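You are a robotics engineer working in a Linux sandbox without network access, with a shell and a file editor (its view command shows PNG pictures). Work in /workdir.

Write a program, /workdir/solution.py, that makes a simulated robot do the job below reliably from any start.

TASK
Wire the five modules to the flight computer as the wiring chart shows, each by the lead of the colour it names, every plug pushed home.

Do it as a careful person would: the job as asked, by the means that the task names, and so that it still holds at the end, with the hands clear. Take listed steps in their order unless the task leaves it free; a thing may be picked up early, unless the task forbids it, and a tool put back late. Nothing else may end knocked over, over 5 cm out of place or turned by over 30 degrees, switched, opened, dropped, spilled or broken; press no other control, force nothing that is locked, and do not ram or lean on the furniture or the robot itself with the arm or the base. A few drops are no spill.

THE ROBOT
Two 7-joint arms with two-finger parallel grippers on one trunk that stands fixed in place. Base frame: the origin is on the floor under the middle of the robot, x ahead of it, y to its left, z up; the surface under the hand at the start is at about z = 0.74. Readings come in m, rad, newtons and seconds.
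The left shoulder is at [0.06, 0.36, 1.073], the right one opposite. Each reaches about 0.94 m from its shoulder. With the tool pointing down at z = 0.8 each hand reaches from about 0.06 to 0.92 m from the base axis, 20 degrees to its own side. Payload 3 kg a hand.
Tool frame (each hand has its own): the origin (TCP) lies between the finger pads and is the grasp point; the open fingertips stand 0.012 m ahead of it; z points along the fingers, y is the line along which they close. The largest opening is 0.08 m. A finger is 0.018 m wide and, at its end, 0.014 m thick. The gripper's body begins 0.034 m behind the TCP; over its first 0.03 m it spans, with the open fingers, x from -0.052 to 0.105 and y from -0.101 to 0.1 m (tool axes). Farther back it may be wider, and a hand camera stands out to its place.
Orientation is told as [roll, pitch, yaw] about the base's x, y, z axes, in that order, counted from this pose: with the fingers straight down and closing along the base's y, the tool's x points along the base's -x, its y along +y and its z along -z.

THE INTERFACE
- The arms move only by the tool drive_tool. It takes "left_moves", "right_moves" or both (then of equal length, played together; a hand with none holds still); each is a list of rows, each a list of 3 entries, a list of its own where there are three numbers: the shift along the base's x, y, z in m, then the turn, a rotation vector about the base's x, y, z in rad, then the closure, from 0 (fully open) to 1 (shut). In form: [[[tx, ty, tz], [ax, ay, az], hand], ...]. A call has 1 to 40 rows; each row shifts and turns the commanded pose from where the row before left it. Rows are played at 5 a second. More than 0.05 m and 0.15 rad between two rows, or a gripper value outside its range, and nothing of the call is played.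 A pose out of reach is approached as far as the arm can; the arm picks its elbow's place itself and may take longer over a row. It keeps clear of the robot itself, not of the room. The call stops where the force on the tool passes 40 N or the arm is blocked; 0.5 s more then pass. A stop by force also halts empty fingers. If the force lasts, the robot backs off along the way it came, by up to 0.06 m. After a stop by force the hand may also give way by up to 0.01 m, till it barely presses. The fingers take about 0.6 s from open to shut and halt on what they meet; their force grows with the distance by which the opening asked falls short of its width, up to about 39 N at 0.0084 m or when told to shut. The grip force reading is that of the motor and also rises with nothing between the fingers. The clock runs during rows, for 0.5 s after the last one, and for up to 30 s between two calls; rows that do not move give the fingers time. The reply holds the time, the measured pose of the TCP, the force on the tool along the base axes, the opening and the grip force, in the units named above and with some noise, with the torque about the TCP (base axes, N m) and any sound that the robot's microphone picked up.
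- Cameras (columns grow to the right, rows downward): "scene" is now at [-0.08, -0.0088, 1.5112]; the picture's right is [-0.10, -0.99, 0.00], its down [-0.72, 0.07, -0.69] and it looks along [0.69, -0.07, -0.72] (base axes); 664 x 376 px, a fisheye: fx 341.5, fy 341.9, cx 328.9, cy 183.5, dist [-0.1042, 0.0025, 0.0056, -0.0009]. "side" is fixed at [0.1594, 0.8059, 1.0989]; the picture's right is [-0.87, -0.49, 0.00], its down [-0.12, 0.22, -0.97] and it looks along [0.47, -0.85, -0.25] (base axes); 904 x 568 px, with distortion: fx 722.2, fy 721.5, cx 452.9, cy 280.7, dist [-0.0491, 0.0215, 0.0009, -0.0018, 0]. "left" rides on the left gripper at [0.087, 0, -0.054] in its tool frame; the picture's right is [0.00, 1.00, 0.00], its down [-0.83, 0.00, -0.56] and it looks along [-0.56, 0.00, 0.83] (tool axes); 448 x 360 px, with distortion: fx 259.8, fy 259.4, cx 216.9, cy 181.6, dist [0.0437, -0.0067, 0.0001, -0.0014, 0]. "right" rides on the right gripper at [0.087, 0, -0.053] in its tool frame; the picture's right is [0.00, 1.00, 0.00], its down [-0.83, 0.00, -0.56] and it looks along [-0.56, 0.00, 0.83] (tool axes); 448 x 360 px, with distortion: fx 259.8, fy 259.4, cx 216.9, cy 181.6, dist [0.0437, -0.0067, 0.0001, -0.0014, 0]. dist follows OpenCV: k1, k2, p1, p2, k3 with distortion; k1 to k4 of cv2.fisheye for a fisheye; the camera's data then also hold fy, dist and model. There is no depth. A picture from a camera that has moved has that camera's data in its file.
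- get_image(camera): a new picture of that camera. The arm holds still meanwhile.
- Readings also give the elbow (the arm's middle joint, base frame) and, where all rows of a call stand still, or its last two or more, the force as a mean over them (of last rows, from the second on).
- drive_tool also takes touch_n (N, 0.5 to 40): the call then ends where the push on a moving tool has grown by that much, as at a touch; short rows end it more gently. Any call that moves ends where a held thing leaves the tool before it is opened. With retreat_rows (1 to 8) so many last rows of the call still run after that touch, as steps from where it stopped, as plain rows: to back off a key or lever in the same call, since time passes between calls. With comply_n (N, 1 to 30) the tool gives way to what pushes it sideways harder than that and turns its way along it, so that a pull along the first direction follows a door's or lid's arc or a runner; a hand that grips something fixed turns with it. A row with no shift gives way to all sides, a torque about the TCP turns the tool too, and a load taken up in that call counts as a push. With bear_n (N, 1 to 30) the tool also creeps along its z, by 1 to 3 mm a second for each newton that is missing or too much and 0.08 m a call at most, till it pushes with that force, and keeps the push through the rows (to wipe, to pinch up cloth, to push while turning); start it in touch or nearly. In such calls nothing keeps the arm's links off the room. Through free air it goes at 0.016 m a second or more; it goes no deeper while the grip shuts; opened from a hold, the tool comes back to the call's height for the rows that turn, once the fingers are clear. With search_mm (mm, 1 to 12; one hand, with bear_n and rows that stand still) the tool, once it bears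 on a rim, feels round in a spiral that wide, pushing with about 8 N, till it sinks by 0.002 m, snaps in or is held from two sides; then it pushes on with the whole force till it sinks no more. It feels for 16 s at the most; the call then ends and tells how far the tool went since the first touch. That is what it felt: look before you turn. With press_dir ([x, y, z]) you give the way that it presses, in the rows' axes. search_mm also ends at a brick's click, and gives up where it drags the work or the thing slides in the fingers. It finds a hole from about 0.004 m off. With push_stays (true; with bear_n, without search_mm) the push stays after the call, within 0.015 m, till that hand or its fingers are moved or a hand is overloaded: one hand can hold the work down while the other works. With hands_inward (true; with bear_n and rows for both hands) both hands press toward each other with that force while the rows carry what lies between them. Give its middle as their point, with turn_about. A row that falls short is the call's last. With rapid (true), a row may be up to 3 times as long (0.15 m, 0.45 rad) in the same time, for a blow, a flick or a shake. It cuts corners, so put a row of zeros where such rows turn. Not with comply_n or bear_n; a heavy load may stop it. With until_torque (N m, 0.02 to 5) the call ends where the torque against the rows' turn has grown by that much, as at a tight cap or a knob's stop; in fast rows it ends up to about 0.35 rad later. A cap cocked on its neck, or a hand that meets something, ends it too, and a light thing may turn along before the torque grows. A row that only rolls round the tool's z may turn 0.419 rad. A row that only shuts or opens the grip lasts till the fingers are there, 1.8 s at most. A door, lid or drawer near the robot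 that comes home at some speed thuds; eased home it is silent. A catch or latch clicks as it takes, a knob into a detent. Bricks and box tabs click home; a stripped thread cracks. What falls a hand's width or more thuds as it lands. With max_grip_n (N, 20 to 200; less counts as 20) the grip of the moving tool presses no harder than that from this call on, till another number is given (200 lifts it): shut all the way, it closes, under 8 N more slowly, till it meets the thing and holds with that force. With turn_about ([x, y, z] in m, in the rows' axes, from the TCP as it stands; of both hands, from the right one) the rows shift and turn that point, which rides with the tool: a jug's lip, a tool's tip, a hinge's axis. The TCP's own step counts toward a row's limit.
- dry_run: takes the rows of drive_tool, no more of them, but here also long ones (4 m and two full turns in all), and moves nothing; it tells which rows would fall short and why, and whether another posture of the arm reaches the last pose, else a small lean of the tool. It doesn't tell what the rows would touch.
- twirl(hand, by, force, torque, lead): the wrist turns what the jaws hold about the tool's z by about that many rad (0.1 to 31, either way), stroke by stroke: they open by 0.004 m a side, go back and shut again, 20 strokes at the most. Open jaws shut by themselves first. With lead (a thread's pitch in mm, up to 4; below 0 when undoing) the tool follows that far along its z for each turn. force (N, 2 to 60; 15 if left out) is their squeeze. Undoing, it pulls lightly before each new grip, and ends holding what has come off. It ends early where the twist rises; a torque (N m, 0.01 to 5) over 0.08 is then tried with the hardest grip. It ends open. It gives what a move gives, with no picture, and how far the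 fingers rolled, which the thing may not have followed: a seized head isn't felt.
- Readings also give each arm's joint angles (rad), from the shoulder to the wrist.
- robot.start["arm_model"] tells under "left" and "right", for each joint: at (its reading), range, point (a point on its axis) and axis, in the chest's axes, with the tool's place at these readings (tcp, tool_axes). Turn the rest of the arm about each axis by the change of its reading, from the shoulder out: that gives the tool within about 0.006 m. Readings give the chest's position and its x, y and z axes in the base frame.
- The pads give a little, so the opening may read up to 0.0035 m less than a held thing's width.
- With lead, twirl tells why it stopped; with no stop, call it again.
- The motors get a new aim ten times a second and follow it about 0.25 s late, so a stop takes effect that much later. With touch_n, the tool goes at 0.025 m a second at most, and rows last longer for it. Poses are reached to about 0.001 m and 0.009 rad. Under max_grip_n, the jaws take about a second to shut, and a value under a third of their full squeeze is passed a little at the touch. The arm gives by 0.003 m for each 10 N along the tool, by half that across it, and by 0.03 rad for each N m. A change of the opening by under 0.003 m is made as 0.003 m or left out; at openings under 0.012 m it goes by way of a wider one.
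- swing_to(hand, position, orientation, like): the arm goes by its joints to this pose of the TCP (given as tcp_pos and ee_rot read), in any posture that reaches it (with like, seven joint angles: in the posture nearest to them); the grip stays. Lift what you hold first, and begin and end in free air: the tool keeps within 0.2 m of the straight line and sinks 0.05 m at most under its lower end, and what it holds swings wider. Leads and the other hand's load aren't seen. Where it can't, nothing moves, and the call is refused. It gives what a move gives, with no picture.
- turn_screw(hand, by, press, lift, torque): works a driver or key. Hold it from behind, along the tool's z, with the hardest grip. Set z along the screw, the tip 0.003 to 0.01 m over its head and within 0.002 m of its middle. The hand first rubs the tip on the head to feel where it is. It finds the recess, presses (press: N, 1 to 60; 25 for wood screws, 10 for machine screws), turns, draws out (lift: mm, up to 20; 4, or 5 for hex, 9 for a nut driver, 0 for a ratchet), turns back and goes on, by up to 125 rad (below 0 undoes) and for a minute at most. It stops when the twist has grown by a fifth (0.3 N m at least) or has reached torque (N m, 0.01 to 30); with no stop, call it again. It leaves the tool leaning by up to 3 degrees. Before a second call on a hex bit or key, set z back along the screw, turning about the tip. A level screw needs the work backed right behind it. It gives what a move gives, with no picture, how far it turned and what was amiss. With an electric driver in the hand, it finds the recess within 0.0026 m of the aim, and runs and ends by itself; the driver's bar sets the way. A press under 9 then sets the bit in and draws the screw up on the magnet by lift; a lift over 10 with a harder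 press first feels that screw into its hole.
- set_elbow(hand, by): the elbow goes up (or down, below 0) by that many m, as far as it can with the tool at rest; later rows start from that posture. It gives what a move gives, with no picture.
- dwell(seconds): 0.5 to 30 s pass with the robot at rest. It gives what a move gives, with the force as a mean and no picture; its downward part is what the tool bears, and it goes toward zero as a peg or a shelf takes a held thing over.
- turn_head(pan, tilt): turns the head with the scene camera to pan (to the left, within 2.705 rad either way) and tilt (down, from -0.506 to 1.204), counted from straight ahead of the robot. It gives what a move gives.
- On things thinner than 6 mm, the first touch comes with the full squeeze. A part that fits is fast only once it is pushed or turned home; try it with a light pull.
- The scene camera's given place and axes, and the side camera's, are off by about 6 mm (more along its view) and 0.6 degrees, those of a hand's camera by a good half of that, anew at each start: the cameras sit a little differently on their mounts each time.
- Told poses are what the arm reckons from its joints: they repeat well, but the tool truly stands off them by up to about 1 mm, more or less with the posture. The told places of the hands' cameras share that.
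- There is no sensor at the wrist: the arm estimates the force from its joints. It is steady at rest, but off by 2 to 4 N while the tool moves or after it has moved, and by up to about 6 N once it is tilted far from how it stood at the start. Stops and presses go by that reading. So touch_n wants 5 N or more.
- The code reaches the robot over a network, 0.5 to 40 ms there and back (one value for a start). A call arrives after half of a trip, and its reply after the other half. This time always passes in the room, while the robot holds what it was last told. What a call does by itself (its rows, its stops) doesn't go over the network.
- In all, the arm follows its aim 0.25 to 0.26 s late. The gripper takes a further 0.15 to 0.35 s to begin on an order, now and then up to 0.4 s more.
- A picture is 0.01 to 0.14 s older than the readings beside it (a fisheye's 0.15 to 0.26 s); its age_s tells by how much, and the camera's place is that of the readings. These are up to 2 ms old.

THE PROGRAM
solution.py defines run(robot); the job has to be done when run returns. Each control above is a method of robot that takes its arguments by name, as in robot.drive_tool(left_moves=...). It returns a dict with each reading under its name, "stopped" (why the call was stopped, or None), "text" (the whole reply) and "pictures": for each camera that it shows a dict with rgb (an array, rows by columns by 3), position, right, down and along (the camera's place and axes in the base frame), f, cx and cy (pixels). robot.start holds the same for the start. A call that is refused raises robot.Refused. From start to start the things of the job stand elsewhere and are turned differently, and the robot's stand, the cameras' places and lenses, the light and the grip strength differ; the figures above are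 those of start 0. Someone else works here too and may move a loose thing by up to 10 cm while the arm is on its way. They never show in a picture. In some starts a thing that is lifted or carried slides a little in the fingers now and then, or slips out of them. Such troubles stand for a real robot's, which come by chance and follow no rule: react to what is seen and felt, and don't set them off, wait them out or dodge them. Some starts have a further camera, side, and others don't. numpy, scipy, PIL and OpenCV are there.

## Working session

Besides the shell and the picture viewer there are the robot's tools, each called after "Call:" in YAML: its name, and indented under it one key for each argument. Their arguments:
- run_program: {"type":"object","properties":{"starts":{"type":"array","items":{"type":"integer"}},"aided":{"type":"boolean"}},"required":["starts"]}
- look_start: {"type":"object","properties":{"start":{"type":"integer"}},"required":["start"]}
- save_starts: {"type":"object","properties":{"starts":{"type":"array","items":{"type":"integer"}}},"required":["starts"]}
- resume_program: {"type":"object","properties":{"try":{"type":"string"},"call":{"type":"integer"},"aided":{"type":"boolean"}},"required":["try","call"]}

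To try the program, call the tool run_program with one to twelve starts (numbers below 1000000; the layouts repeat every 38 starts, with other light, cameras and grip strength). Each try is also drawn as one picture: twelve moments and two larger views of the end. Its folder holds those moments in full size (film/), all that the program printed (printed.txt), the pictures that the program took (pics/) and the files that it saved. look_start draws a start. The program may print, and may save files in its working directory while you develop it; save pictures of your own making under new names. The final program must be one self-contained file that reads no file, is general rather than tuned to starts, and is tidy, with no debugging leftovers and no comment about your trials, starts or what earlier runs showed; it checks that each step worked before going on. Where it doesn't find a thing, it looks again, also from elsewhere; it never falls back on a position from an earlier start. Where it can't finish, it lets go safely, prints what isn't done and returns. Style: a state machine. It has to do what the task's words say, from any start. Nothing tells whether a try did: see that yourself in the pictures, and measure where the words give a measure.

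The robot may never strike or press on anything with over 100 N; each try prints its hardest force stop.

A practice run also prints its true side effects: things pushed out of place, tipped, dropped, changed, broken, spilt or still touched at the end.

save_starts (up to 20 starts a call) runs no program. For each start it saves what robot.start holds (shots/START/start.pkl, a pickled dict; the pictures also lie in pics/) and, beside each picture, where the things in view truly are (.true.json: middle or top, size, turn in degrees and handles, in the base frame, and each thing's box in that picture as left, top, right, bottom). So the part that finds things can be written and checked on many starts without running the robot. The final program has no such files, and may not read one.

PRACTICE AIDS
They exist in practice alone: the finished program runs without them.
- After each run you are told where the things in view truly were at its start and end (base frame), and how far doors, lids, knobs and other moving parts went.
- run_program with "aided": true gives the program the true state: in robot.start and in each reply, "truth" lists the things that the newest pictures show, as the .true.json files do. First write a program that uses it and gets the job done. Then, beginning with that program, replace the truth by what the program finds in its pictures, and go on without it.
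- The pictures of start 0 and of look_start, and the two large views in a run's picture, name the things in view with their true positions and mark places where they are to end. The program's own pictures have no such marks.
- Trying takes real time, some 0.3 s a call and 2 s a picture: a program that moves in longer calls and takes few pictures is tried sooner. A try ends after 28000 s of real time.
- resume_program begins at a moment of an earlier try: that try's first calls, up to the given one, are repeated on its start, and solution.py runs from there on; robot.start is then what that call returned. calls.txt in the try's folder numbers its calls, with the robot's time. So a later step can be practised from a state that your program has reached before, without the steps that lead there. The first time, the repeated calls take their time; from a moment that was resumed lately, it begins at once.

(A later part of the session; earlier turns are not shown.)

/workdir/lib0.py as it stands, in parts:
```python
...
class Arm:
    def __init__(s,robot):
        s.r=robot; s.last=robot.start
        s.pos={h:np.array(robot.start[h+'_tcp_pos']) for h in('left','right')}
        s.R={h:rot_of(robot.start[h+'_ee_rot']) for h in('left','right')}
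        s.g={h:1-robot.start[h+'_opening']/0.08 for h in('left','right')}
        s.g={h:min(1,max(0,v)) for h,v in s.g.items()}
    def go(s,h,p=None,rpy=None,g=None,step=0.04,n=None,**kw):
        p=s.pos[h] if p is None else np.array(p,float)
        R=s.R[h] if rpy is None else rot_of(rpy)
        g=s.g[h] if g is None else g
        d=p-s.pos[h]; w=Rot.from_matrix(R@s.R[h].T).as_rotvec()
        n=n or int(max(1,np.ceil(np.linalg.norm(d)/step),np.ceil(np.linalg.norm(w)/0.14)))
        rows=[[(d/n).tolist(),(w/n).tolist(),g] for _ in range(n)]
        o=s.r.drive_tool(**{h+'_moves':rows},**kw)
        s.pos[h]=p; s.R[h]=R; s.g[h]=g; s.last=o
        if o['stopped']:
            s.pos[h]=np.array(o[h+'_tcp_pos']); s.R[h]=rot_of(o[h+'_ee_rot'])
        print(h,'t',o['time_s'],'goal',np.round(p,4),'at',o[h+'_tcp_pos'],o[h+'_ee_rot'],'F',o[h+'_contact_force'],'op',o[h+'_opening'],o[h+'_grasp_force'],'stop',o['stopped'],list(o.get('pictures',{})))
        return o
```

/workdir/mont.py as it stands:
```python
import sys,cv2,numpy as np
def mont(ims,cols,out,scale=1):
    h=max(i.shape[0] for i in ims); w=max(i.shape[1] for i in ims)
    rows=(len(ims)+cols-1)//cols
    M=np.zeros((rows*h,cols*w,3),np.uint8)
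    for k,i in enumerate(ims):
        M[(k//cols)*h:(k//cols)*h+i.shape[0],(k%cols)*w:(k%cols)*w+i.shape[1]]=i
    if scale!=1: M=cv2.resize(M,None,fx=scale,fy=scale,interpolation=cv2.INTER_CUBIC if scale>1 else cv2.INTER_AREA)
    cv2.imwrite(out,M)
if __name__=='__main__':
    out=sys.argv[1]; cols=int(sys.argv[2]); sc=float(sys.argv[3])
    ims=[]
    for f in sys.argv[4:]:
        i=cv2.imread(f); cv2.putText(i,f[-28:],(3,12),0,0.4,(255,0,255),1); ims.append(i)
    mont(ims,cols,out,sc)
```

View /workdir/v/a.png

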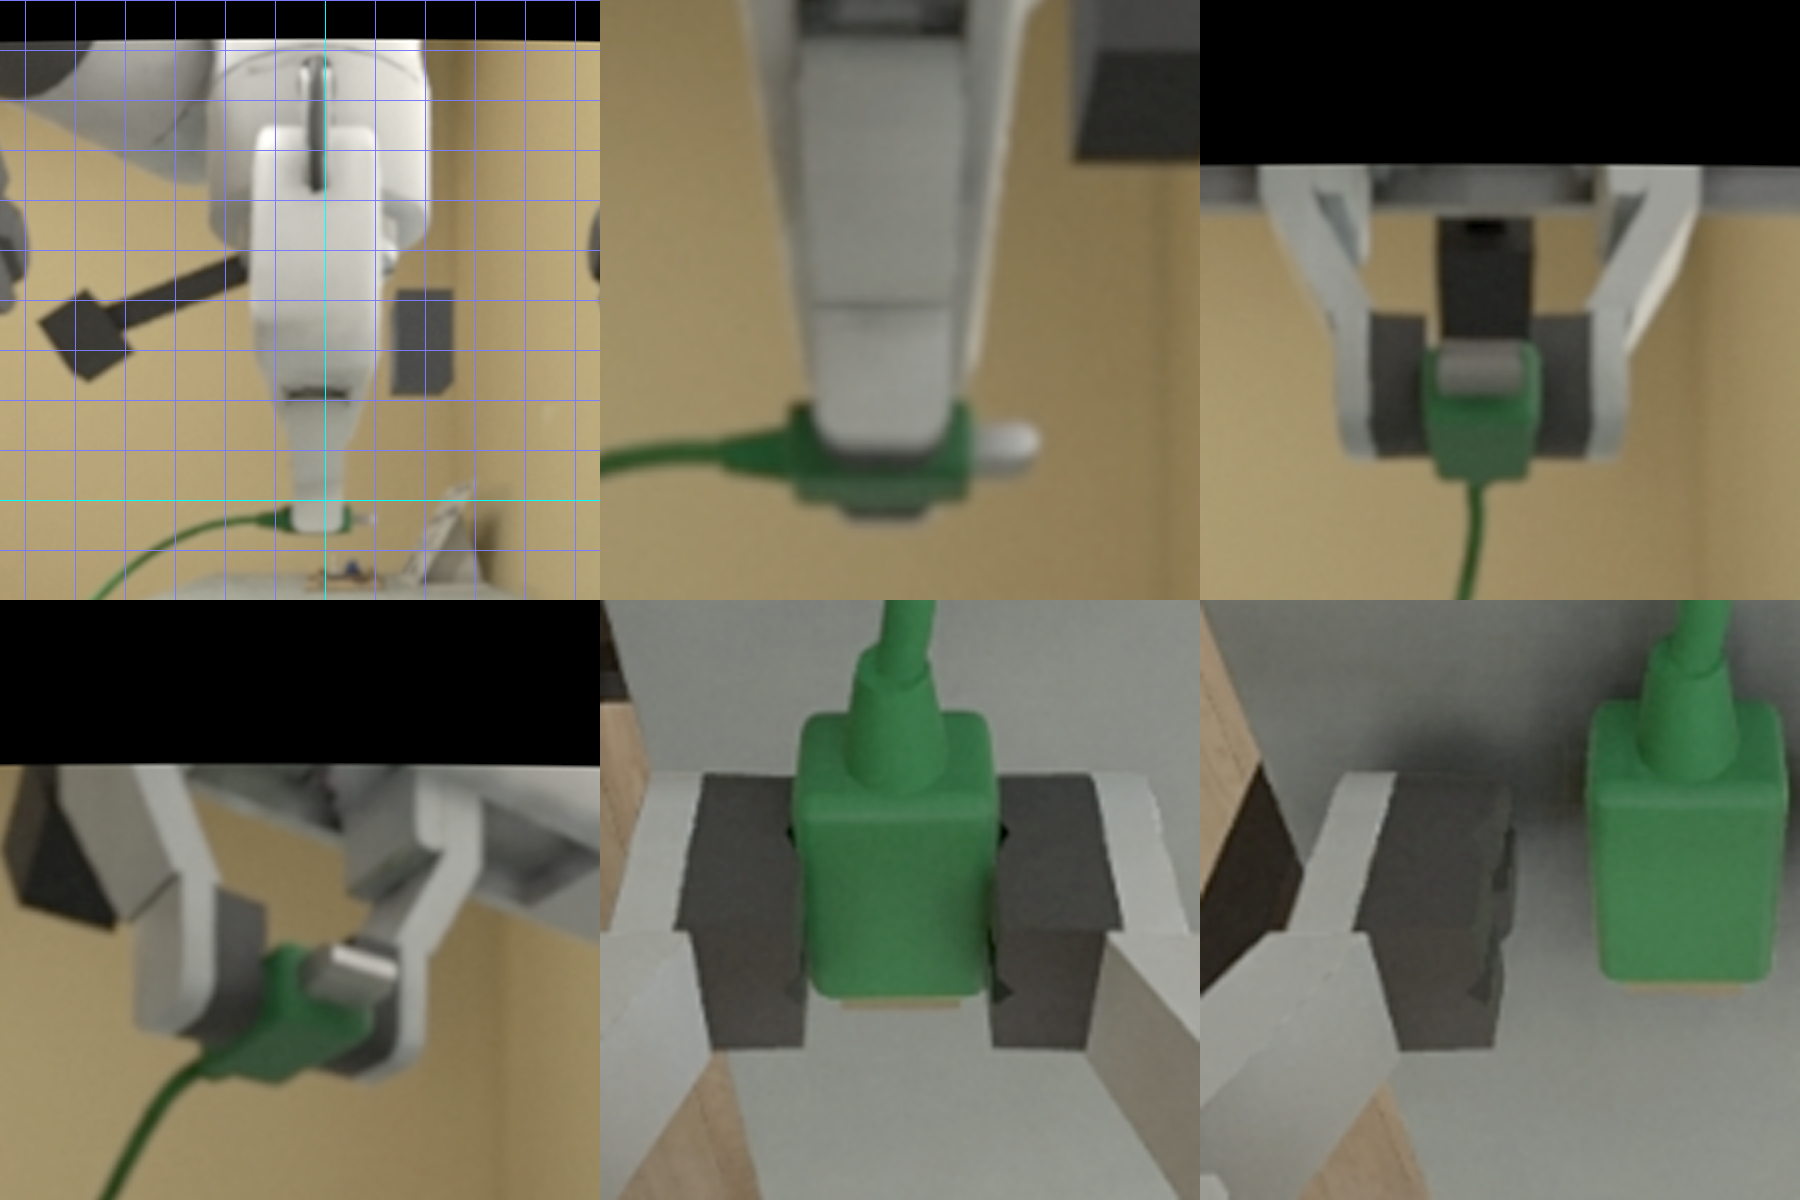

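```bash
cd /workdir; sed -i "s/        print(h,'t'/        if not s.quiet: print(h,'t'/; s/s.r=robot; s.last/s.quiet=False; s.r=robot; s.last/" lib0.py; cat lib0.py > solution.py; cat >> solution.py <<'E'
def plugs(o,c):
    return [t for t in o['truth'] if t['name']==c+' plug']
def sound(o):
    return [l for l in o['text'].split('\n') if not l.startswith(('left','right','chest','head','time','stopped'))]
def run(robot):
    a=Arm(robot); a.quiet=True
    a.go('left',[0.45,0.35,1.0])
    t=min(plugs(robot.start,'yellow'),key=lambda t:t['centre'][1])
    c=np.array(t['centre']); hd=np.radians(90+t['yaw']); hd=(hd+np.pi)%(2*np.pi)-np.pi
    a.go('right',c+[0,0,0.07],[0,0,hd],g=0.68)
    o=a.go('right',[c[0],c[1],0.7575],step=0.015)
    o=a.go('right',g=1); print(o['right_opening'])
    o=a.go('right',a.pos['right']+[0,0,0.03],step=0.01); robot.get_image(camera='right')
    zc=0.772+0.0115
    a.go('right',[0.66,-0.153,0.79],[0,0,0],step=0.02)
    a.go('right',[0.69,-0.153,zc],[0,0,0],step=0.02); robot.get_image(camera='right')
    first=True
    for dy,dz in [(0,0),(1,0),(2,0),(3,0),(4,0),(-1,0),(-2,0),(-3,0),(-4,0),(0,1),(0,2),(0,3),(0,4),(0,-1),(0,-2),(0,-3),(0,-4)]:
        p=np.array([0.70,-0.153+dy*1e-3,zc+dz*1e-3])
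        a.go('right',p,step=0.005)
        log=[]
        if first:
            for k in range(28):
                o=a.go('right',a.pos['right']+[0.001,0,0]); log.append((o['right_tcp_pos'][0],o['right_contact_force'][0],sound(o)))
                if o['right_contact_force'][0]<-25 or o['stopped']: break
            print(log); first=False
        else:
            o=a.go('right',p+[0.028,0,0],step=0.002,touch_n=22)
        print((dy,dz),o['right_tcp_pos'],o['right_contact_force'],o['right_opening'],(o['stopped'] or '')[:20],sound(o))
        o=robot.get_image(camera='right'); print('   ',[(t['centre'],t['yaw'],t['tilt']) for t in plugs(o,'yellow')])
        o=a.go('right',[0.70,a.pos['right'][1],a.pos['right'][2]],step=0.003); print('   out',o['right_tcp_pos'],o['stopped'],sound(o))
E
```

```text
(no output)
```

Call:
run_program:
  starts: [0]
  aided: true

```text
start 0: the program ran to its end; ended at 118 s after 98 calls; force stops 0; side effects: dw yellow lead b is still touched; picture: runs/005_start0/film.png
truly, at the start (base frame, m): white lead middle [0.659, 0.143, 0.743]; white plug middle [0.702, 0.38, 0.746], turned -10.0 degrees; white plug middle [0.619, -0.094, 0.746], turned 176.0 degrees; green lead middle [0.504, 0.044, 0.743]; green plug middle [0.516, 0.284, 0.746], turned -3.0 degrees; green plug middle [0.491, -0.196, 0.746], turned 177.0 degrees; yellow lead middle [0.593, -0.014, 0.743]; yellow plug middle [0.568, 0.225, 0.746], turned 6.0 degrees; yellow plug middle [0.618, -0.254, 0.746], turned -174.0 degrees; blue lead middle [0.651, -0.078, 0.743]; blue plug middle [0.653, 0.164, 0.747], turned -1.0 degrees; blue plug middle [0.648, -0.321, 0.747], turned 179.0 degrees; red lead middle [0.552, -0.083, 0.743]; red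 plug middle [0.54, 0.158, 0.746], turned 3.0 degrees; red plug middle [0.564, -0.323, 0.746], turned -177.0 degrees
truly, at the end (base frame, m): white lead middle [0.659, 0.143, 0.743]; white plug middle [0.702, 0.38, 0.746], turned -10.0 degrees; white plug middle [0.619, -0.094, 0.746], turned 177.0 degrees; green lead middle [0.504, 0.044, 0.743]; green plug middle [0.516, 0.284, 0.746], turned -3.0 degrees; green plug middle [0.491, -0.196, 0.746], turned 177.0 degrees; yellow lead middle [0.581, 0.002, 0.747]; yellow plug middle [0.567, 0.235, 0.746], turned -3.0 degrees; yellow plug middle [0.699, -0.153, 0.768], turned -90.0 degrees; blue lead middle [0.651, -0.078, 0.743]; blue plug middle [0.653, 0.164, 0.747], turned -1.0 degrees; blue plug middle [0.648, -0.321, 0.747], turned 179.0 degrees; red lead middle [0.552, -0.083, 0.743]; red plug middle [0.54, 0.158, 0.746], turned 3.0 degrees; red plug middle [0.564, -0.323, 0.746], turned -177.0 degrees; wiring chart middle [0.909, 0.017, 0.885], turned -89.0 degrees
39] None []
(-1, 0) [0.7218, -0.155, 0.7857] [-1.7, -1.7, 1.7] 0.016 stopped in row 15 (r ['heard: snap']
    [([0.567, 0.238, 0.746], -1.0, 90), ([0.721, -0.154, 0.774], -90.0, 91)]
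   out [0.7011, -0.1541, 0.785] None ['heard: pop']
(-2, 0) [0.7128, -0.1541, 0.7813] [-0.7, 1.2, -1.7] 0.016 stopped in row 12 (r []
    [([0.567, 0.238, 0.746], -1.0, 90), ([0.712, -0.154, 0.769], -90.0, 90)]
   out [0.7011, -0.1541, 0.7824] None []
(-3, 0) [0.722, -0.1549, 0.7857] [-4.2, 0.2, 2.7] 0.016 stopped in row 15 (r ['heard: snap']
    [([0.567, 0.236, 0.746], -2.0, 90), ([0.721, -0.155, 0.774], -90.0, 91)]
   out [0.7002, -0.1561, 0.7849] None ['heard: pop']
(-4, 0) [0.7132, -0.1579, 0.7807] [-4.0, 0.7, -0.3] 0.016 stopped in row 12 (r []
    [([0.567, 0.236, 0.746], -2.0, 90), ([0.712, -0.158, 0.769], -90.0, 90)]
   out [0.7006, -0.1588, 0.7822] None []
(0, 1) [0.7219, -0.1547, 0.7856] [-3.2, -2.1, -0.3] 0.016 stopped in row 15 (r ['heard: snap']
    [([0.567, 0.236, 0.746], -2.0, 90), ([0.721, -0.154, 0.774], -90.0, 91)]
   out [0.7012, -0.1537, 0.7866] None ['heard: pop']
(0, 2) [0.7129, -0.1508, 0.7857] [-0.6, 0.6, -0.4] 0.016 stopped in row 12 (r []
    [([0.567, 0.236, 0.746], -2.0, 90), ([0.712, -0.151, 0.774], -90.0, 91)]
   out [0.7005, -0.1512, 0.7862] None []
(0, 3) [0.722, -0.1546, 0.7859] [-1.5, -3.3, 0.2] 0.016 stopped in row 15 (r ['heard: snap']
    [([0.567, 0.235, 0.746], -3.0, 90), ([0.721, -0.154, 0.774], -90.0, 90)]
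   out [0.7007, -0.1541, 0.7872] None ['heard: pop']
(0, 4) [0.7131, -0.1516, 0.7878] [-1.0, 0.1, 0.1] 0.016 stopped in row 12 (r []
    [([0.567, 0.235, 0.746], -3.0, 90), ([0.712, -0.152, 0.776], -90.0, 90)]
   out [0.7005, -0.1525, 0.7889] None []
(0, -1) [0.7131, -0.1531, 0.7826] [-1.2, -1.3, -0.3] 0.016 stopped in row 12 (r []
    [([0.567, 0.235, 0.746], -3.0, 90), ([0.712, -0.153, 0.771], -90.0, 90)]
   out [0.7006, -0.1536, 0.7832] None []
(0, -2) [0.713, -0.1528, 0.7808] [-3.2, 0.7, -0.4] 0.016 stopped in row 12 (r []
    [([0.567, 0.235, 0.746], -3.0, 90), ([0.712, -0.153, 0.769], -90.0, 90)]
   out [0.7004, -0.1537, 0.7821] None []
(0, -3) [0.713, -0.1531, 0.781] [-2.9, 0.4, -0.5] 0.016 stopped in row 11 (r []
    [([0.567, 0.235, 0.746], -3.0, 90), ([0.712, -0.153, 0.769], -90.0, 90)]
   out [0.7003, -0.154, 0.7821] None []
(0, -4) [0.713, -0.1532, 0.7793] [-0.8, -0.4, -0.8] 0.016 stopped in row 12 (r []
    [([0.567, 0.235, 0.746], -3.0, 90), ([0.712, -0.153, 0.767], -90.0, 90)]
   out [0.7006, -0.1533, 0.7801] None []
```

```bash
cd /workdir; head -20 runs/005_start0/printed.txt; ls runs/005_start0/pics | grep png | tr '\n' ' '; python3 - <<'E'
from geo import *
from mont import mont
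import glob
fs=sorted(glob.glob('runs/005_start0/pics/*_right.png'))[1:9]
mont([cv2.resize(cv2.imread(f)[200:360,100:340],None,fx=2,fy=2,interpolation=cv2.INTER_CUBIC) for f in fs],4,'v/a.png')
E
```

```text
0.016
[(0.6997, 0.3, []), (0.7016, 0.4, []), (0.7023, 0.2, []), (0.7035, -0.1, []), (0.7044, -0.3, []), (0.705, -0.2, []), (0.7061, -0.1, []), (0.7072, 0.4, []), (0.7081, 0.1, []), (0.7091, 0.0, []), (0.7099, 0.2, []), (0.7108, 0.9, []), (0.712, 1.2, []), (0.7128, 0.5, []), (0.7129, -2.5, []), (0.7129, -5.8, []), (0.713, -8.9, []), (0.713, -13.2, []), (0.713, -16.3, []), (0.713, -19.7, []), (0.7131, -22.9, []), (0.7131, -26.7, [])]
(0, 0) [0.7131, -0.1533, 0.7839] [-26.7, -4.9, 9.3] 0.016  []
    [([0.567, 0.242, 0.746], 4.0, 90), ([0.712, -0.153, 0.772], -90.0, 89)]
   out [0.6987, -0.1536, 0.7834] None []
(1, 0) [0.7128, -0.152, 0.7823] [0.9, -0.3, 0.3] 0.016 stopped in row 13 (r []
    [([0.567, 0.242, 0.746], 4.0, 90), ([0.711, -0.152, 0.77], -90.0, 90)]
   out [0.7005, -0.1524, 0.7832] None []
(2, 0) [0.7129, -0.1511, 0.7838] [-4.8, -0.8, 0.9] 0.016 stopped in row 12 (r []
    [([0.567, 0.242, 0.746], 4.0, 90), ([0.712, -0.151, 0.772], -90.0, 89)]
   out [0.7004, -0.1516, 0.7846] None []
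(3, 0) [0.713, -0.1509, 0.7839] [-3.4, -0.2, -0.5] 0.016 stopped in row 12 (r []
    [([0.567, 0.242, 0.746], 4.0, 90), ([0.712, -0.151, 0.772], -90.0, 89)]
   out [0.7004, -0.151, 0.7843] None []
(4, 0) [0.713, -0.1484, 0.7829] [-4.1, -0.6, 0.0] 0.016 stopped in row 12 (r []
    [([0.567, 0.242, 0.746], 4.0, 90), ([0.712, -0.148, 0.771], -90.0, 89)]
   out [0.7011, -0.1485, 0.7839] None []
(-1, 0) [0.7218, -0.155, 0.7857] [-1.7, -1.7, 1.7] 0.016 stopped in row 15 (r ['heard: snap']
    [([0.567, 0.238, 0.746], -1.0, 90), ([0.721, -0.154, 0.774], -90.0, 91)]
   out [0.7011, -0.1541, 0.785] None ['heard: pop']
000_left.png 000_right.png 000_scene.png 000_side.png 007_right.png 011_right.png 038_right.png 043_right.png 048_right.png 053_right.png 058_right.png 063_right.png 068_right.png 073_right.png 078_right.png 083_right.png 088_right.png 093_right.png 098_right.png 103_right.png 107_right.png 112_right.png 117_right.png 
```

View /workdir/v/a.png

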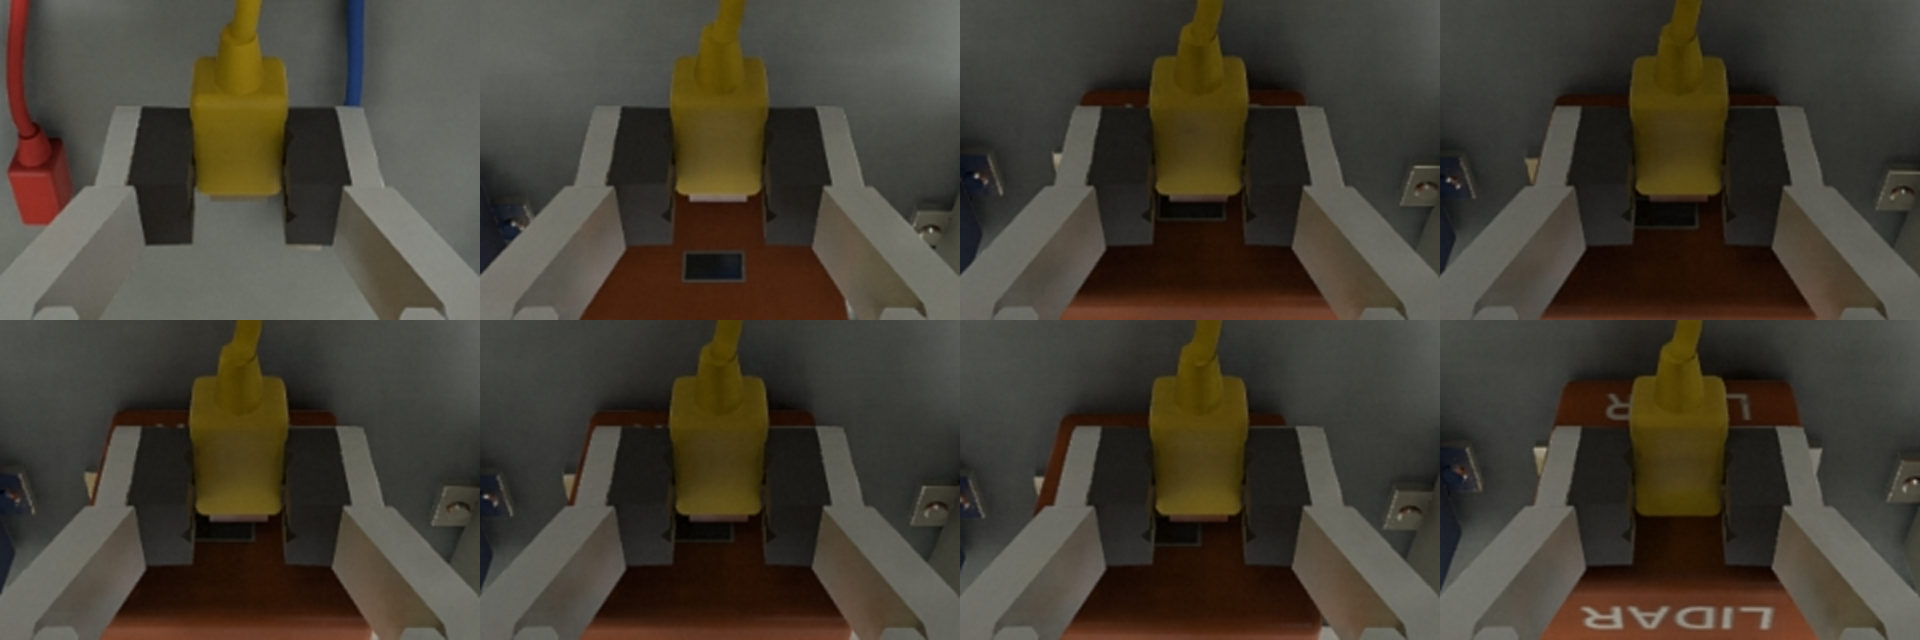

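```bash
cd /workdir; cat >> lib0.py <<'E'
def plugs(o,c):
    return [t for t in o['truth'] if t['name']==c+' plug']
def pp(o,c): return [(t['centre'],t['yaw'],t['tilt'],t['foot_top_z'][1]) for t in plugs(o,c)]
def sound(o):
    return [l for l in o['text'].split('\n') if not l.startswith(('left','right','chest','head','time','stopped'))]
def wrap(a): return (a+np.pi)%(2*np.pi)-np.pi
E
cat lib0.py > solution.py; cat >> solution.py <<'E'
def run(robot):
    a=Arm(robot); a.quiet=True
    a.go('left',[0.45,0.45,1.0])
    t=min(plugs(robot.start,'green'),key=lambda t:t['centre'][1])
    c=np.array(t['centre']); hd=wrap(np.radians(90+t['yaw']))
    a.go('right',c+[0,0,0.07],[0,0,hd],g=0.68)
    o=a.go('right',[c[0],c[1],0.7575],step=0.015)
    o=a.go('right',g=1)
    o=a.go('right',a.pos['right']+[0,0,0.03],step=0.01)
    a.go('right',[0.55,-0.02,0.95],step=0.02)
    for yaw in np.arange(-1.2,4.1,0.4):
        a.go('right',[0.55,-0.02,0.95],[0,0,yaw],step=0.02)
        o=robot.get_image(camera='side'); print(round(yaw,1),pp(o,'green'))
        far=max(plugs(o,'green'),key=lambda t:t['centre'][1])
        if far['centre'][2]<0.7465 and abs(far['yaw'])>120: break
    c=np.array(far['centre']); hd=wrap(np.radians(-90+far['yaw']))
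    a.go('right',[0.55,-0.1,0.93],step=0.01)
    o=robot.get_image(camera='side'); print(pp(o,'green'))
E
```

```text
(no output)
```

Call:
run_program:
  starts: [0]
  aided: true

```text
start 0: the program ran to its end; ended at 24 s after 26 calls; force stops 0; side effects: dw green lead b is still touched; picture: runs/006_start0/film.png
truly, at the start (base frame, m): white lead middle [0.659, 0.143, 0.743]; white plug middle [0.702, 0.38, 0.746], turned -10.0 degrees; white plug middle [0.619, -0.094, 0.746], turned 176.0 degrees; green lead middle [0.504, 0.044, 0.743]; green plug middle [0.516, 0.284, 0.746], turned -3.0 degrees; green plug middle [0.491, -0.196, 0.746], turned 177.0 degrees; yellow lead middle [0.593, -0.014, 0.743]; yellow plug middle [0.568, 0.225, 0.746], turned 6.0 degrees; yellow plug middle [0.618, -0.254, 0.746], turned -174.0 degrees; blue lead middle [0.651, -0.078, 0.743]; blue plug middle [0.653, 0.164, 0.747], turned -1.0 degrees; blue plug middle [0.648, -0.321, 0.747], turned 179.0 degrees; red lead middle [0.552, -0.083, 0.743]; red plug middle [0.54, 0.158, 0.746], turned 3.0 degrees; red plug middle [0.564, -0.323, 0.746], turned -177.0 degrees
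truly, at the end (base frame, m): white lead middle [0.659, 0.143, 0.743]; white plug middle [0.702, 0.38, 0.746], turned -10.0 degrees; white plug middle [0.619, -0.094, 0.746], turned 176.0 degrees; green lead middle [0.543, -0.023, 0.795]; green plug middle [0.502, 0.195, 0.746], turned -168.0 degrees; green plug middle [0.55, -0.102, 0.919], turned 24.0 degrees; yellow lead middle [0.593, -0.014, 0.743]; yellow plug middle [0.568, 0.225, 0.746], turned 6.0 degrees; yellow plug middle [0.618, -0.254, 0.746], turned -174.0 degrees; blue lead middle [0.651, -0.078, 0.743]; blue plug middle [0.653, 0.164, 0.747], turned -1.0 degrees; blue plug middle [0.648, -0.321, 0.747], turned 179.0 degrees; red lead middle [0.552, -0.083, 0.743]; red plug middle [0.54, 0.158, 0.746], turned 3.0 degrees; red plug middle [0.564, -0.323, 0.746], turned -177.0 degrees; wiring chart middle [0.909, 0.017, 0.885], turned -89.0 degrees
-1.2 [([0.518, 0.317, 0.746], -16.0, 90, 0.752), ([0.549, -0.021, 0.938], -160.0, 91, 0.945)]
-0.8 [([0.518, 0.318, 0.746], -12.0, 90, 0.752), ([0.55, -0.021, 0.938], -137.0, 91, 0.944)]
-0.4 [([0.518, 0.318, 0.746], -12.0, 90, 0.752), ([0.549, -0.022, 0.938], -114.0, 91, 0.944)]
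0.0 [([0.518, 0.318, 0.746], -13.0, 90, 0.752), ([0.549, -0.021, 0.939], -91.0, 91, 0.945)]
0.4 [([0.514, 0.306, 0.746], -16.0, 90, 0.752), ([0.549, -0.021, 0.938], -68.0, 91, 0.945)]
0.8 [([0.502, 0.282, 0.75], -12.0, 90, 0.761), ([0.55, -0.021, 0.938], -45.0, 91, 0.944)]
1.2 [([0.499, 0.263, 0.748], -111.0, 90, 0.757), ([0.55, -0.022, 0.938], -22.0, 91, 0.944)]
1.6 [([0.498, 0.25, 0.748], -158.0, 90, 0.757), ([0.55, -0.022, 0.938], 1.0, 91, 0.944)]
2.0 [([0.494, 0.233, 0.746], -167.0, 90, 0.752), ([0.55, -0.022, 0.938], 23.0, 91, 0.945)]
[([0.502, 0.195, 0.746], -168.0, 90, 0.752), ([0.55, -0.102, 0.919], 24.0, 91, 0.925)]
```

```bash
cd /workdir; cat lib0.py > solution.py; cat >> solution.py <<'E'
def run(robot):
    a=Arm(robot); a.quiet=True
    o=robot.get_image(camera='side')
    far=max(plugs(o,'green'),key=lambda t:t['centre'][1])
    c=np.array(far['centre']); hd=wrap(np.radians(-90+far['yaw']))
    a.go('left',c+[0,0,0.05],[0,0,hd],g=0.68); robot.get_image(camera='left')
    o=a.go('left',[c[0],c[1],0.7575],step=0.015)
    o=a.go('left',g=1)
    o=a.go('left',a.pos['left']+[0,0,0.03],step=0.01)
    a.go('left',[0.64,0.223,0.79],[0,0,0],step=0.02)
    a.go('left',[0.69,0.223,0.7855],step=0.01); o=robot.get_image(camera='left'); print(pp(o,'green'))
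    o=a.go('left',[0.725,0.223,0.7855],step=0.002,touch_n=6); print(o['left_tcp_pos'],o['left_contact_force'],sound(o)); robot.get_image(camera='left')
    z=[[0,0,0],[0,0,0],1]
    o=robot.drive_tool(left_moves=[z]*5,bear_n=22,search_mm=4,press_dir=[1,0,0]); print(o['text'])
    o=robot.get_image(camera='left'); print(pp(o,'green'))
E
```

```text
(no output)
```

Call:
resume_program:
  try: "006_start0"
  call: 25
  aided: true

```text
start 0: the program ran to its end; ended at 48 s after 13 calls; force stops 0; side effects: dw green lead a is still touched; dw green lead b is still touched; picture: runs/007_start0/film.png
truly, at the start (base frame, m): white lead middle [0.659, 0.143, 0.743]; white plug middle [0.702, 0.38, 0.746], turned -10.0 degrees; white plug middle [0.619, -0.094, 0.746], turned 176.0 degrees; green lead middle [0.504, 0.044, 0.743]; green plug middle [0.516, 0.284, 0.746], turned -3.0 degrees; green plug middle [0.491, -0.196, 0.746], turned 177.0 degrees; yellow lead middle [0.593, -0.014, 0.743]; yellow plug middle [0.568, 0.225, 0.746], turned 6.0 degrees; yellow plug middle [0.618, -0.254, 0.746], turned -174.0 degrees; blue lead middle [0.651, -0.078, 0.743]; blue plug middle [0.653, 0.164, 0.747], turned -1.0 degrees; blue plug middle [0.648, -0.321, 0.747], turned 179.0 degrees; red lead middle [0.552, -0.083, 0.743]; red plug middle [0.54, 0.158, 0.746], turned 3.0 degrees; red plug middle [0.564, -0.323, 0.746], turned -177.0 degrees
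truly, at the end (base frame, m): white lead middle [0.659, 0.143, 0.743]; white plug middle [0.702, 0.38, 0.746], turned -10.0 degrees; white plug middle [0.619, -0.094, 0.746], turned 176.0 degrees; green lead middle [0.617, 0.039, 0.835]; green plug middle [0.716, 0.225, 0.774], turned 90.0 degrees; green plug middle [0.55, -0.102, 0.918], turned 24.0 degrees; yellow lead middle [0.593, -0.014, 0.743]; yellow plug middle [0.568, 0.225, 0.746], turned 6.0 degrees; yellow plug middle [0.618, -0.254, 0.746], turned -174.0 degrees; blue lead middle [0.651, -0.078, 0.743]; blue plug middle [0.653, 0.164, 0.747], turned -1.0 degrees; blue plug middle [0.648, -0.321, 0.747], turned 179.0 degrees; red lead middle [0.552, -0.083, 0.743]; red plug middle [0.54, 0.158, 0.746], turned 3.0 degrees; red plug middle [0.564, -0.323, 0.746], turned -177.0 degrees; wiring chart middle [0.909, 0.017, 0.885], turned -89.0 degrees
[([0.681, 0.224, 0.774], 90.0, 91, 0.78), ([0.55, -0.102, 0.919], 24.0, 91, 0.925)]
[0.7206, 0.2239, 0.7849] [-2.5, -0.2, -0.3] []
time_s: 48.1
left_tcp_pos: [0.7255, 0.225, 0.7851]
left_ee_rot: [0.005, 0.021, 0.0]
left_contact_force: [-4.2, -0.7, -1.1]
left_mean force: [-12.46, 0.52, -0.72]
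left_torque: [-0.11, -0.28, 0.13]
left_opening: 0.016
left_grasp_force: 39.2
left_joint angles: [0.185, 0.801, 0.017, 1.639, -0.019, 0.724, 0.211]
left_elbow: [0.3392, 0.3061, 1.234]
right_tcp_pos: [0.5495, -0.1014, 0.9301]
right_ee_rot: [0.003, -0.002, 1.997]
right_contact_force: [0.9, 0.9, -0.9]
right_mean force: [0.46, 0.81, -0.97]
right_torque: [0.15, 0.12, 0.25]
right_opening: 0.016
right_grasp_force: 38.6
right_joint angles: [0.581, 0.209, -0.098, 2.19, 0.033, 0.745, -1.534]
right_elbow: [0.1871, -0.2859, 1.365]
left joints allow a turn about the tool's z of: [4.363, -2.269]
the left tool went since the first touch: [0.0042, 0.0007, 0.0003]
chest position: [0.0, 0.0001, 1.0729]
chest axes: [[1.0, 0.0, 0.0], [0.0, 1.0, 0.0], [0.0, 0.0, 1.0]]
head pan, tilt: [-0.103, 0.805]
stopped in row 5 (left hand): it sank and bears again, or is held from two sides; the commanded pose is now the measured one
[([0.716, 0.225, 0.774], 90.0, 89, 0.781), ([0.55, -0.102, 0.918], 24.0, 91, 0.925)]
```

```bash
cd /workdir; python3 - <<'E'
from geo import *
from mont import mont
import glob
fs=sorted(glob.glob('runs/007_start0/pics/*_left.png'))
print(fs)
mont([cv2.resize(cv2.imread(f)[160:360,100:340],None,fx=2,fy=2,interpolation=cv2.INTER_CUBIC) for f in fs[-4:]],4,'v/a.png')
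E
```

```text
['runs/007_start0/pics/033_left.png', 'runs/007_start0/pics/041_left.png', 'runs/007_start0/pics/043_left.png', 'runs/007_start0/pics/046_left.png']
```

View /workdir/v/a.png

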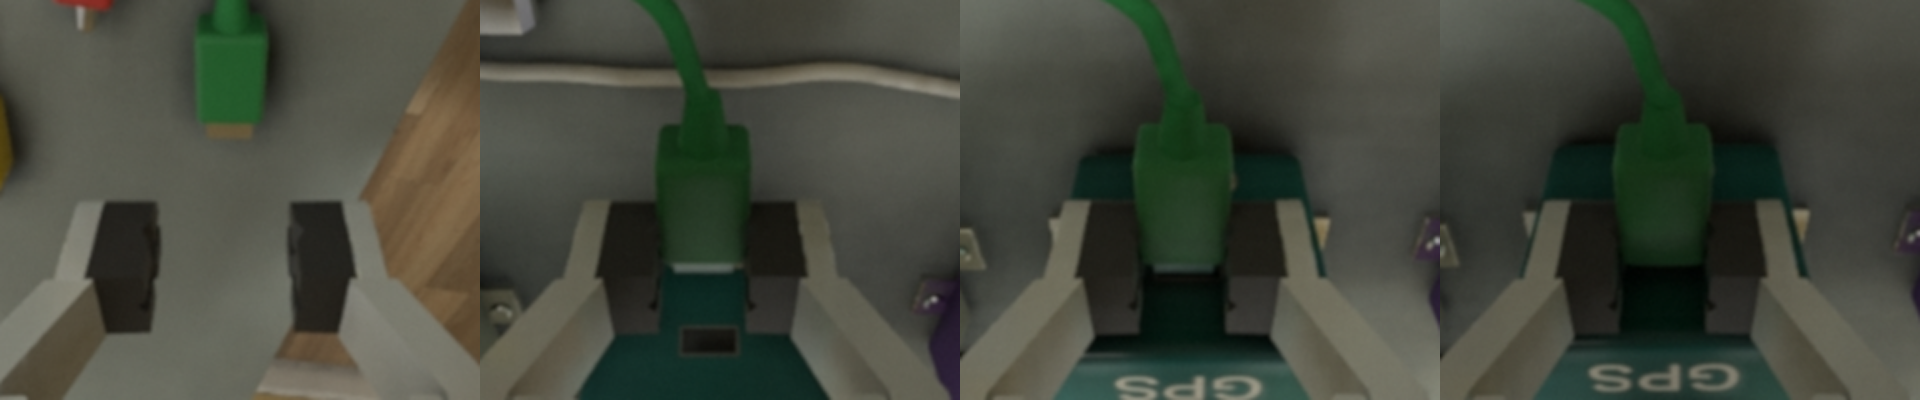

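```bash
cd /workdir; cat lib0.py > solution.py; cat >> solution.py <<'E'
def run(robot):
    a=Arm(robot); a.quiet=True
    for h in (0.05,0.03):
        o=robot.get_image(camera='left'); print(pp(o,'green'))
        far=max(plugs(o,'green'),key=lambda t:t['centre'][1])
        c=np.array(far['centre']); hd=wrap(np.radians(-90+far['yaw']))
        a.go('left',c+[0,0,h],[0,0,hd],g=0.68); robot.dwell(seconds=2)
    o=robot.get_image(camera='left'); print(pp(o,'green'))
    far=max(plugs(o,'green'),key=lambda t:t['centre'][1]); c=np.array(far['centre'])
    o=a.go('left',[c[0],c[1],0.7575],step=0.015)
    o=a.go('left',g=1)
    o=a.go('left',a.pos['left']+[0,0,0.03],step=0.01)
    a.go('left',[0.64,0.225,0.79],[0,0,0],step=0.02)
    o=a.go('left',[0.69,0.225,0.7855],step=0.01);print(o['left_tcp_pos']); o=robot.get_image(camera='left'); print(pp(o,'green'))
    o=a.go('left',[0.735,0.225,0.7855],step=0.002,touch_n=28); print(o['left_tcp_pos'],o['left_contact_force'],sound(o)); o=robot.get_image(camera='left'); print(pp(o,'green'))
    z=[[0,0,0],[0,0,0],1]
    o=robot.drive_tool(left_moves=[z]*5,bear_n=28,search_mm=4,press_dir=[1,0,0]); print(o['left_tcp_pos'],sound(o))
    o=robot.get_image(camera='left'); print(pp(o,'green'))
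E
```

```text
(no output)
```

Call:
resume_program:
  try: "006_start0"
  call: 25
  aided: true

```text
start 0: the program ran to its end; ended at 53 s after 17 calls; force stops 0; side effects: dw green lead a is still touched; dw green lead b is still touched; picture: runs/008_start0/film.png
truly, at the start (base frame, m): white lead middle [0.659, 0.143, 0.743]; white plug middle [0.702, 0.38, 0.746], turned -10.0 degrees; white plug middle [0.619, -0.094, 0.746], turned 176.0 degrees; green lead middle [0.504, 0.044, 0.743]; green plug middle [0.516, 0.284, 0.746], turned -3.0 degrees; green plug middle [0.491, -0.196, 0.746], turned 177.0 degrees; yellow lead middle [0.593, -0.014, 0.743]; yellow plug middle [0.568, 0.225, 0.746], turned 6.0 degrees; yellow plug middle [0.618, -0.254, 0.746], turned -174.0 degrees; blue lead middle [0.651, -0.078, 0.743]; blue plug middle [0.653, 0.164, 0.747], turned -1.0 degrees; blue plug middle [0.648, -0.321, 0.747], turned 179.0 degrees; red lead middle [0.552, -0.083, 0.743]; red plug middle [0.54, 0.158, 0.746], turned 3.0 degrees; red plug middle [0.564, -0.323, 0.746], turned -177.0 degrees
truly, at the end (base frame, m): white lead middle [0.659, 0.143, 0.743]; white plug middle [0.702, 0.38, 0.746], turned -10.0 degrees; white plug middle [0.619, -0.094, 0.746], turned 176.0 degrees; green lead middle [0.619, 0.039, 0.836]; green plug middle [0.72, 0.225, 0.775], turned 90.0 degrees; green plug middle [0.55, -0.102, 0.919], turned 24.0 degrees; yellow lead middle [0.593, -0.014, 0.743]; yellow plug middle [0.568, 0.225, 0.746], turned 6.0 degrees; yellow plug middle [0.618, -0.254, 0.746], turned -174.0 degrees; blue lead middle [0.651, -0.078, 0.743]; blue plug middle [0.653, 0.164, 0.747], turned -1.0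 degrees; blue plug middle [0.648, -0.321, 0.747], turned 179.0 degrees; red lead middle [0.552, -0.083, 0.743]; red plug middle [0.54, 0.158, 0.746], turned 3.0 degrees; red plug middle [0.564, -0.323, 0.746], turned -177.0 degrees; wiring chart middle [0.909, 0.017, 0.885], turned -89.0 degrees
[([0.502, 0.195, 0.746], -168.0, 90, 0.752), ([0.55, -0.102, 0.919], 24.0, 91, 0.925)]
[([0.503, 0.186, 0.746], -169.0, 90, 0.752), ([0.55, -0.101, 0.919], 24.0, 91, 0.925)]
[([0.503, 0.186, 0.746], -169.0, 90, 0.752), ([0.55, -0.101, 0.919], 24.0, 91, 0.925)]
[0.6898, 0.2257, 0.7852]
[([0.69, 0.226, 0.774], 90.0, 90, 0.781), ([0.55, -0.102, 0.919], 24.0, 91, 0.925)]
[0.7199, 0.2251, 0.7847] [-6.3, -0.5, -1.9] ['heard: snap']
[([0.72, 0.225, 0.774], 90.0, 90, 0.78), ([0.55, -0.102, 0.919], 24.0, 91, 0.925)]
[0.7204, 0.2252, 0.7855] ['the left tool went since the first touch: [0.0003, 0.0003, 0.0007]']
[([0.72, 0.225, 0.775], 90.0, 88, 0.782), ([0.55, -0.102, 0.919], 24.0, 91, 0.925)]
```

```bash
cd /workdir
python3 - <<'E'
from geo import *
from mont import mont
ims=[]
for s,c in [(0,'right'),(1,'left'),(2,'right'),(4,'left'),(9,'right'),(11,'left')]:
    im=cv2.imread(f'shots/{s}/pics/000_{c}.png')
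    im=np.hstack([im[230:360,20:140],im[230:360,295:415]])
    im=cv2.resize(im,None,fx=4,fy=4,interpolation=cv2.INTER_CUBIC)
    ims.append(((im/255.)**.7*255).astype(np.uint8))
mont(ims,2,'v/a.png')
E
```

```text
(no output)
```

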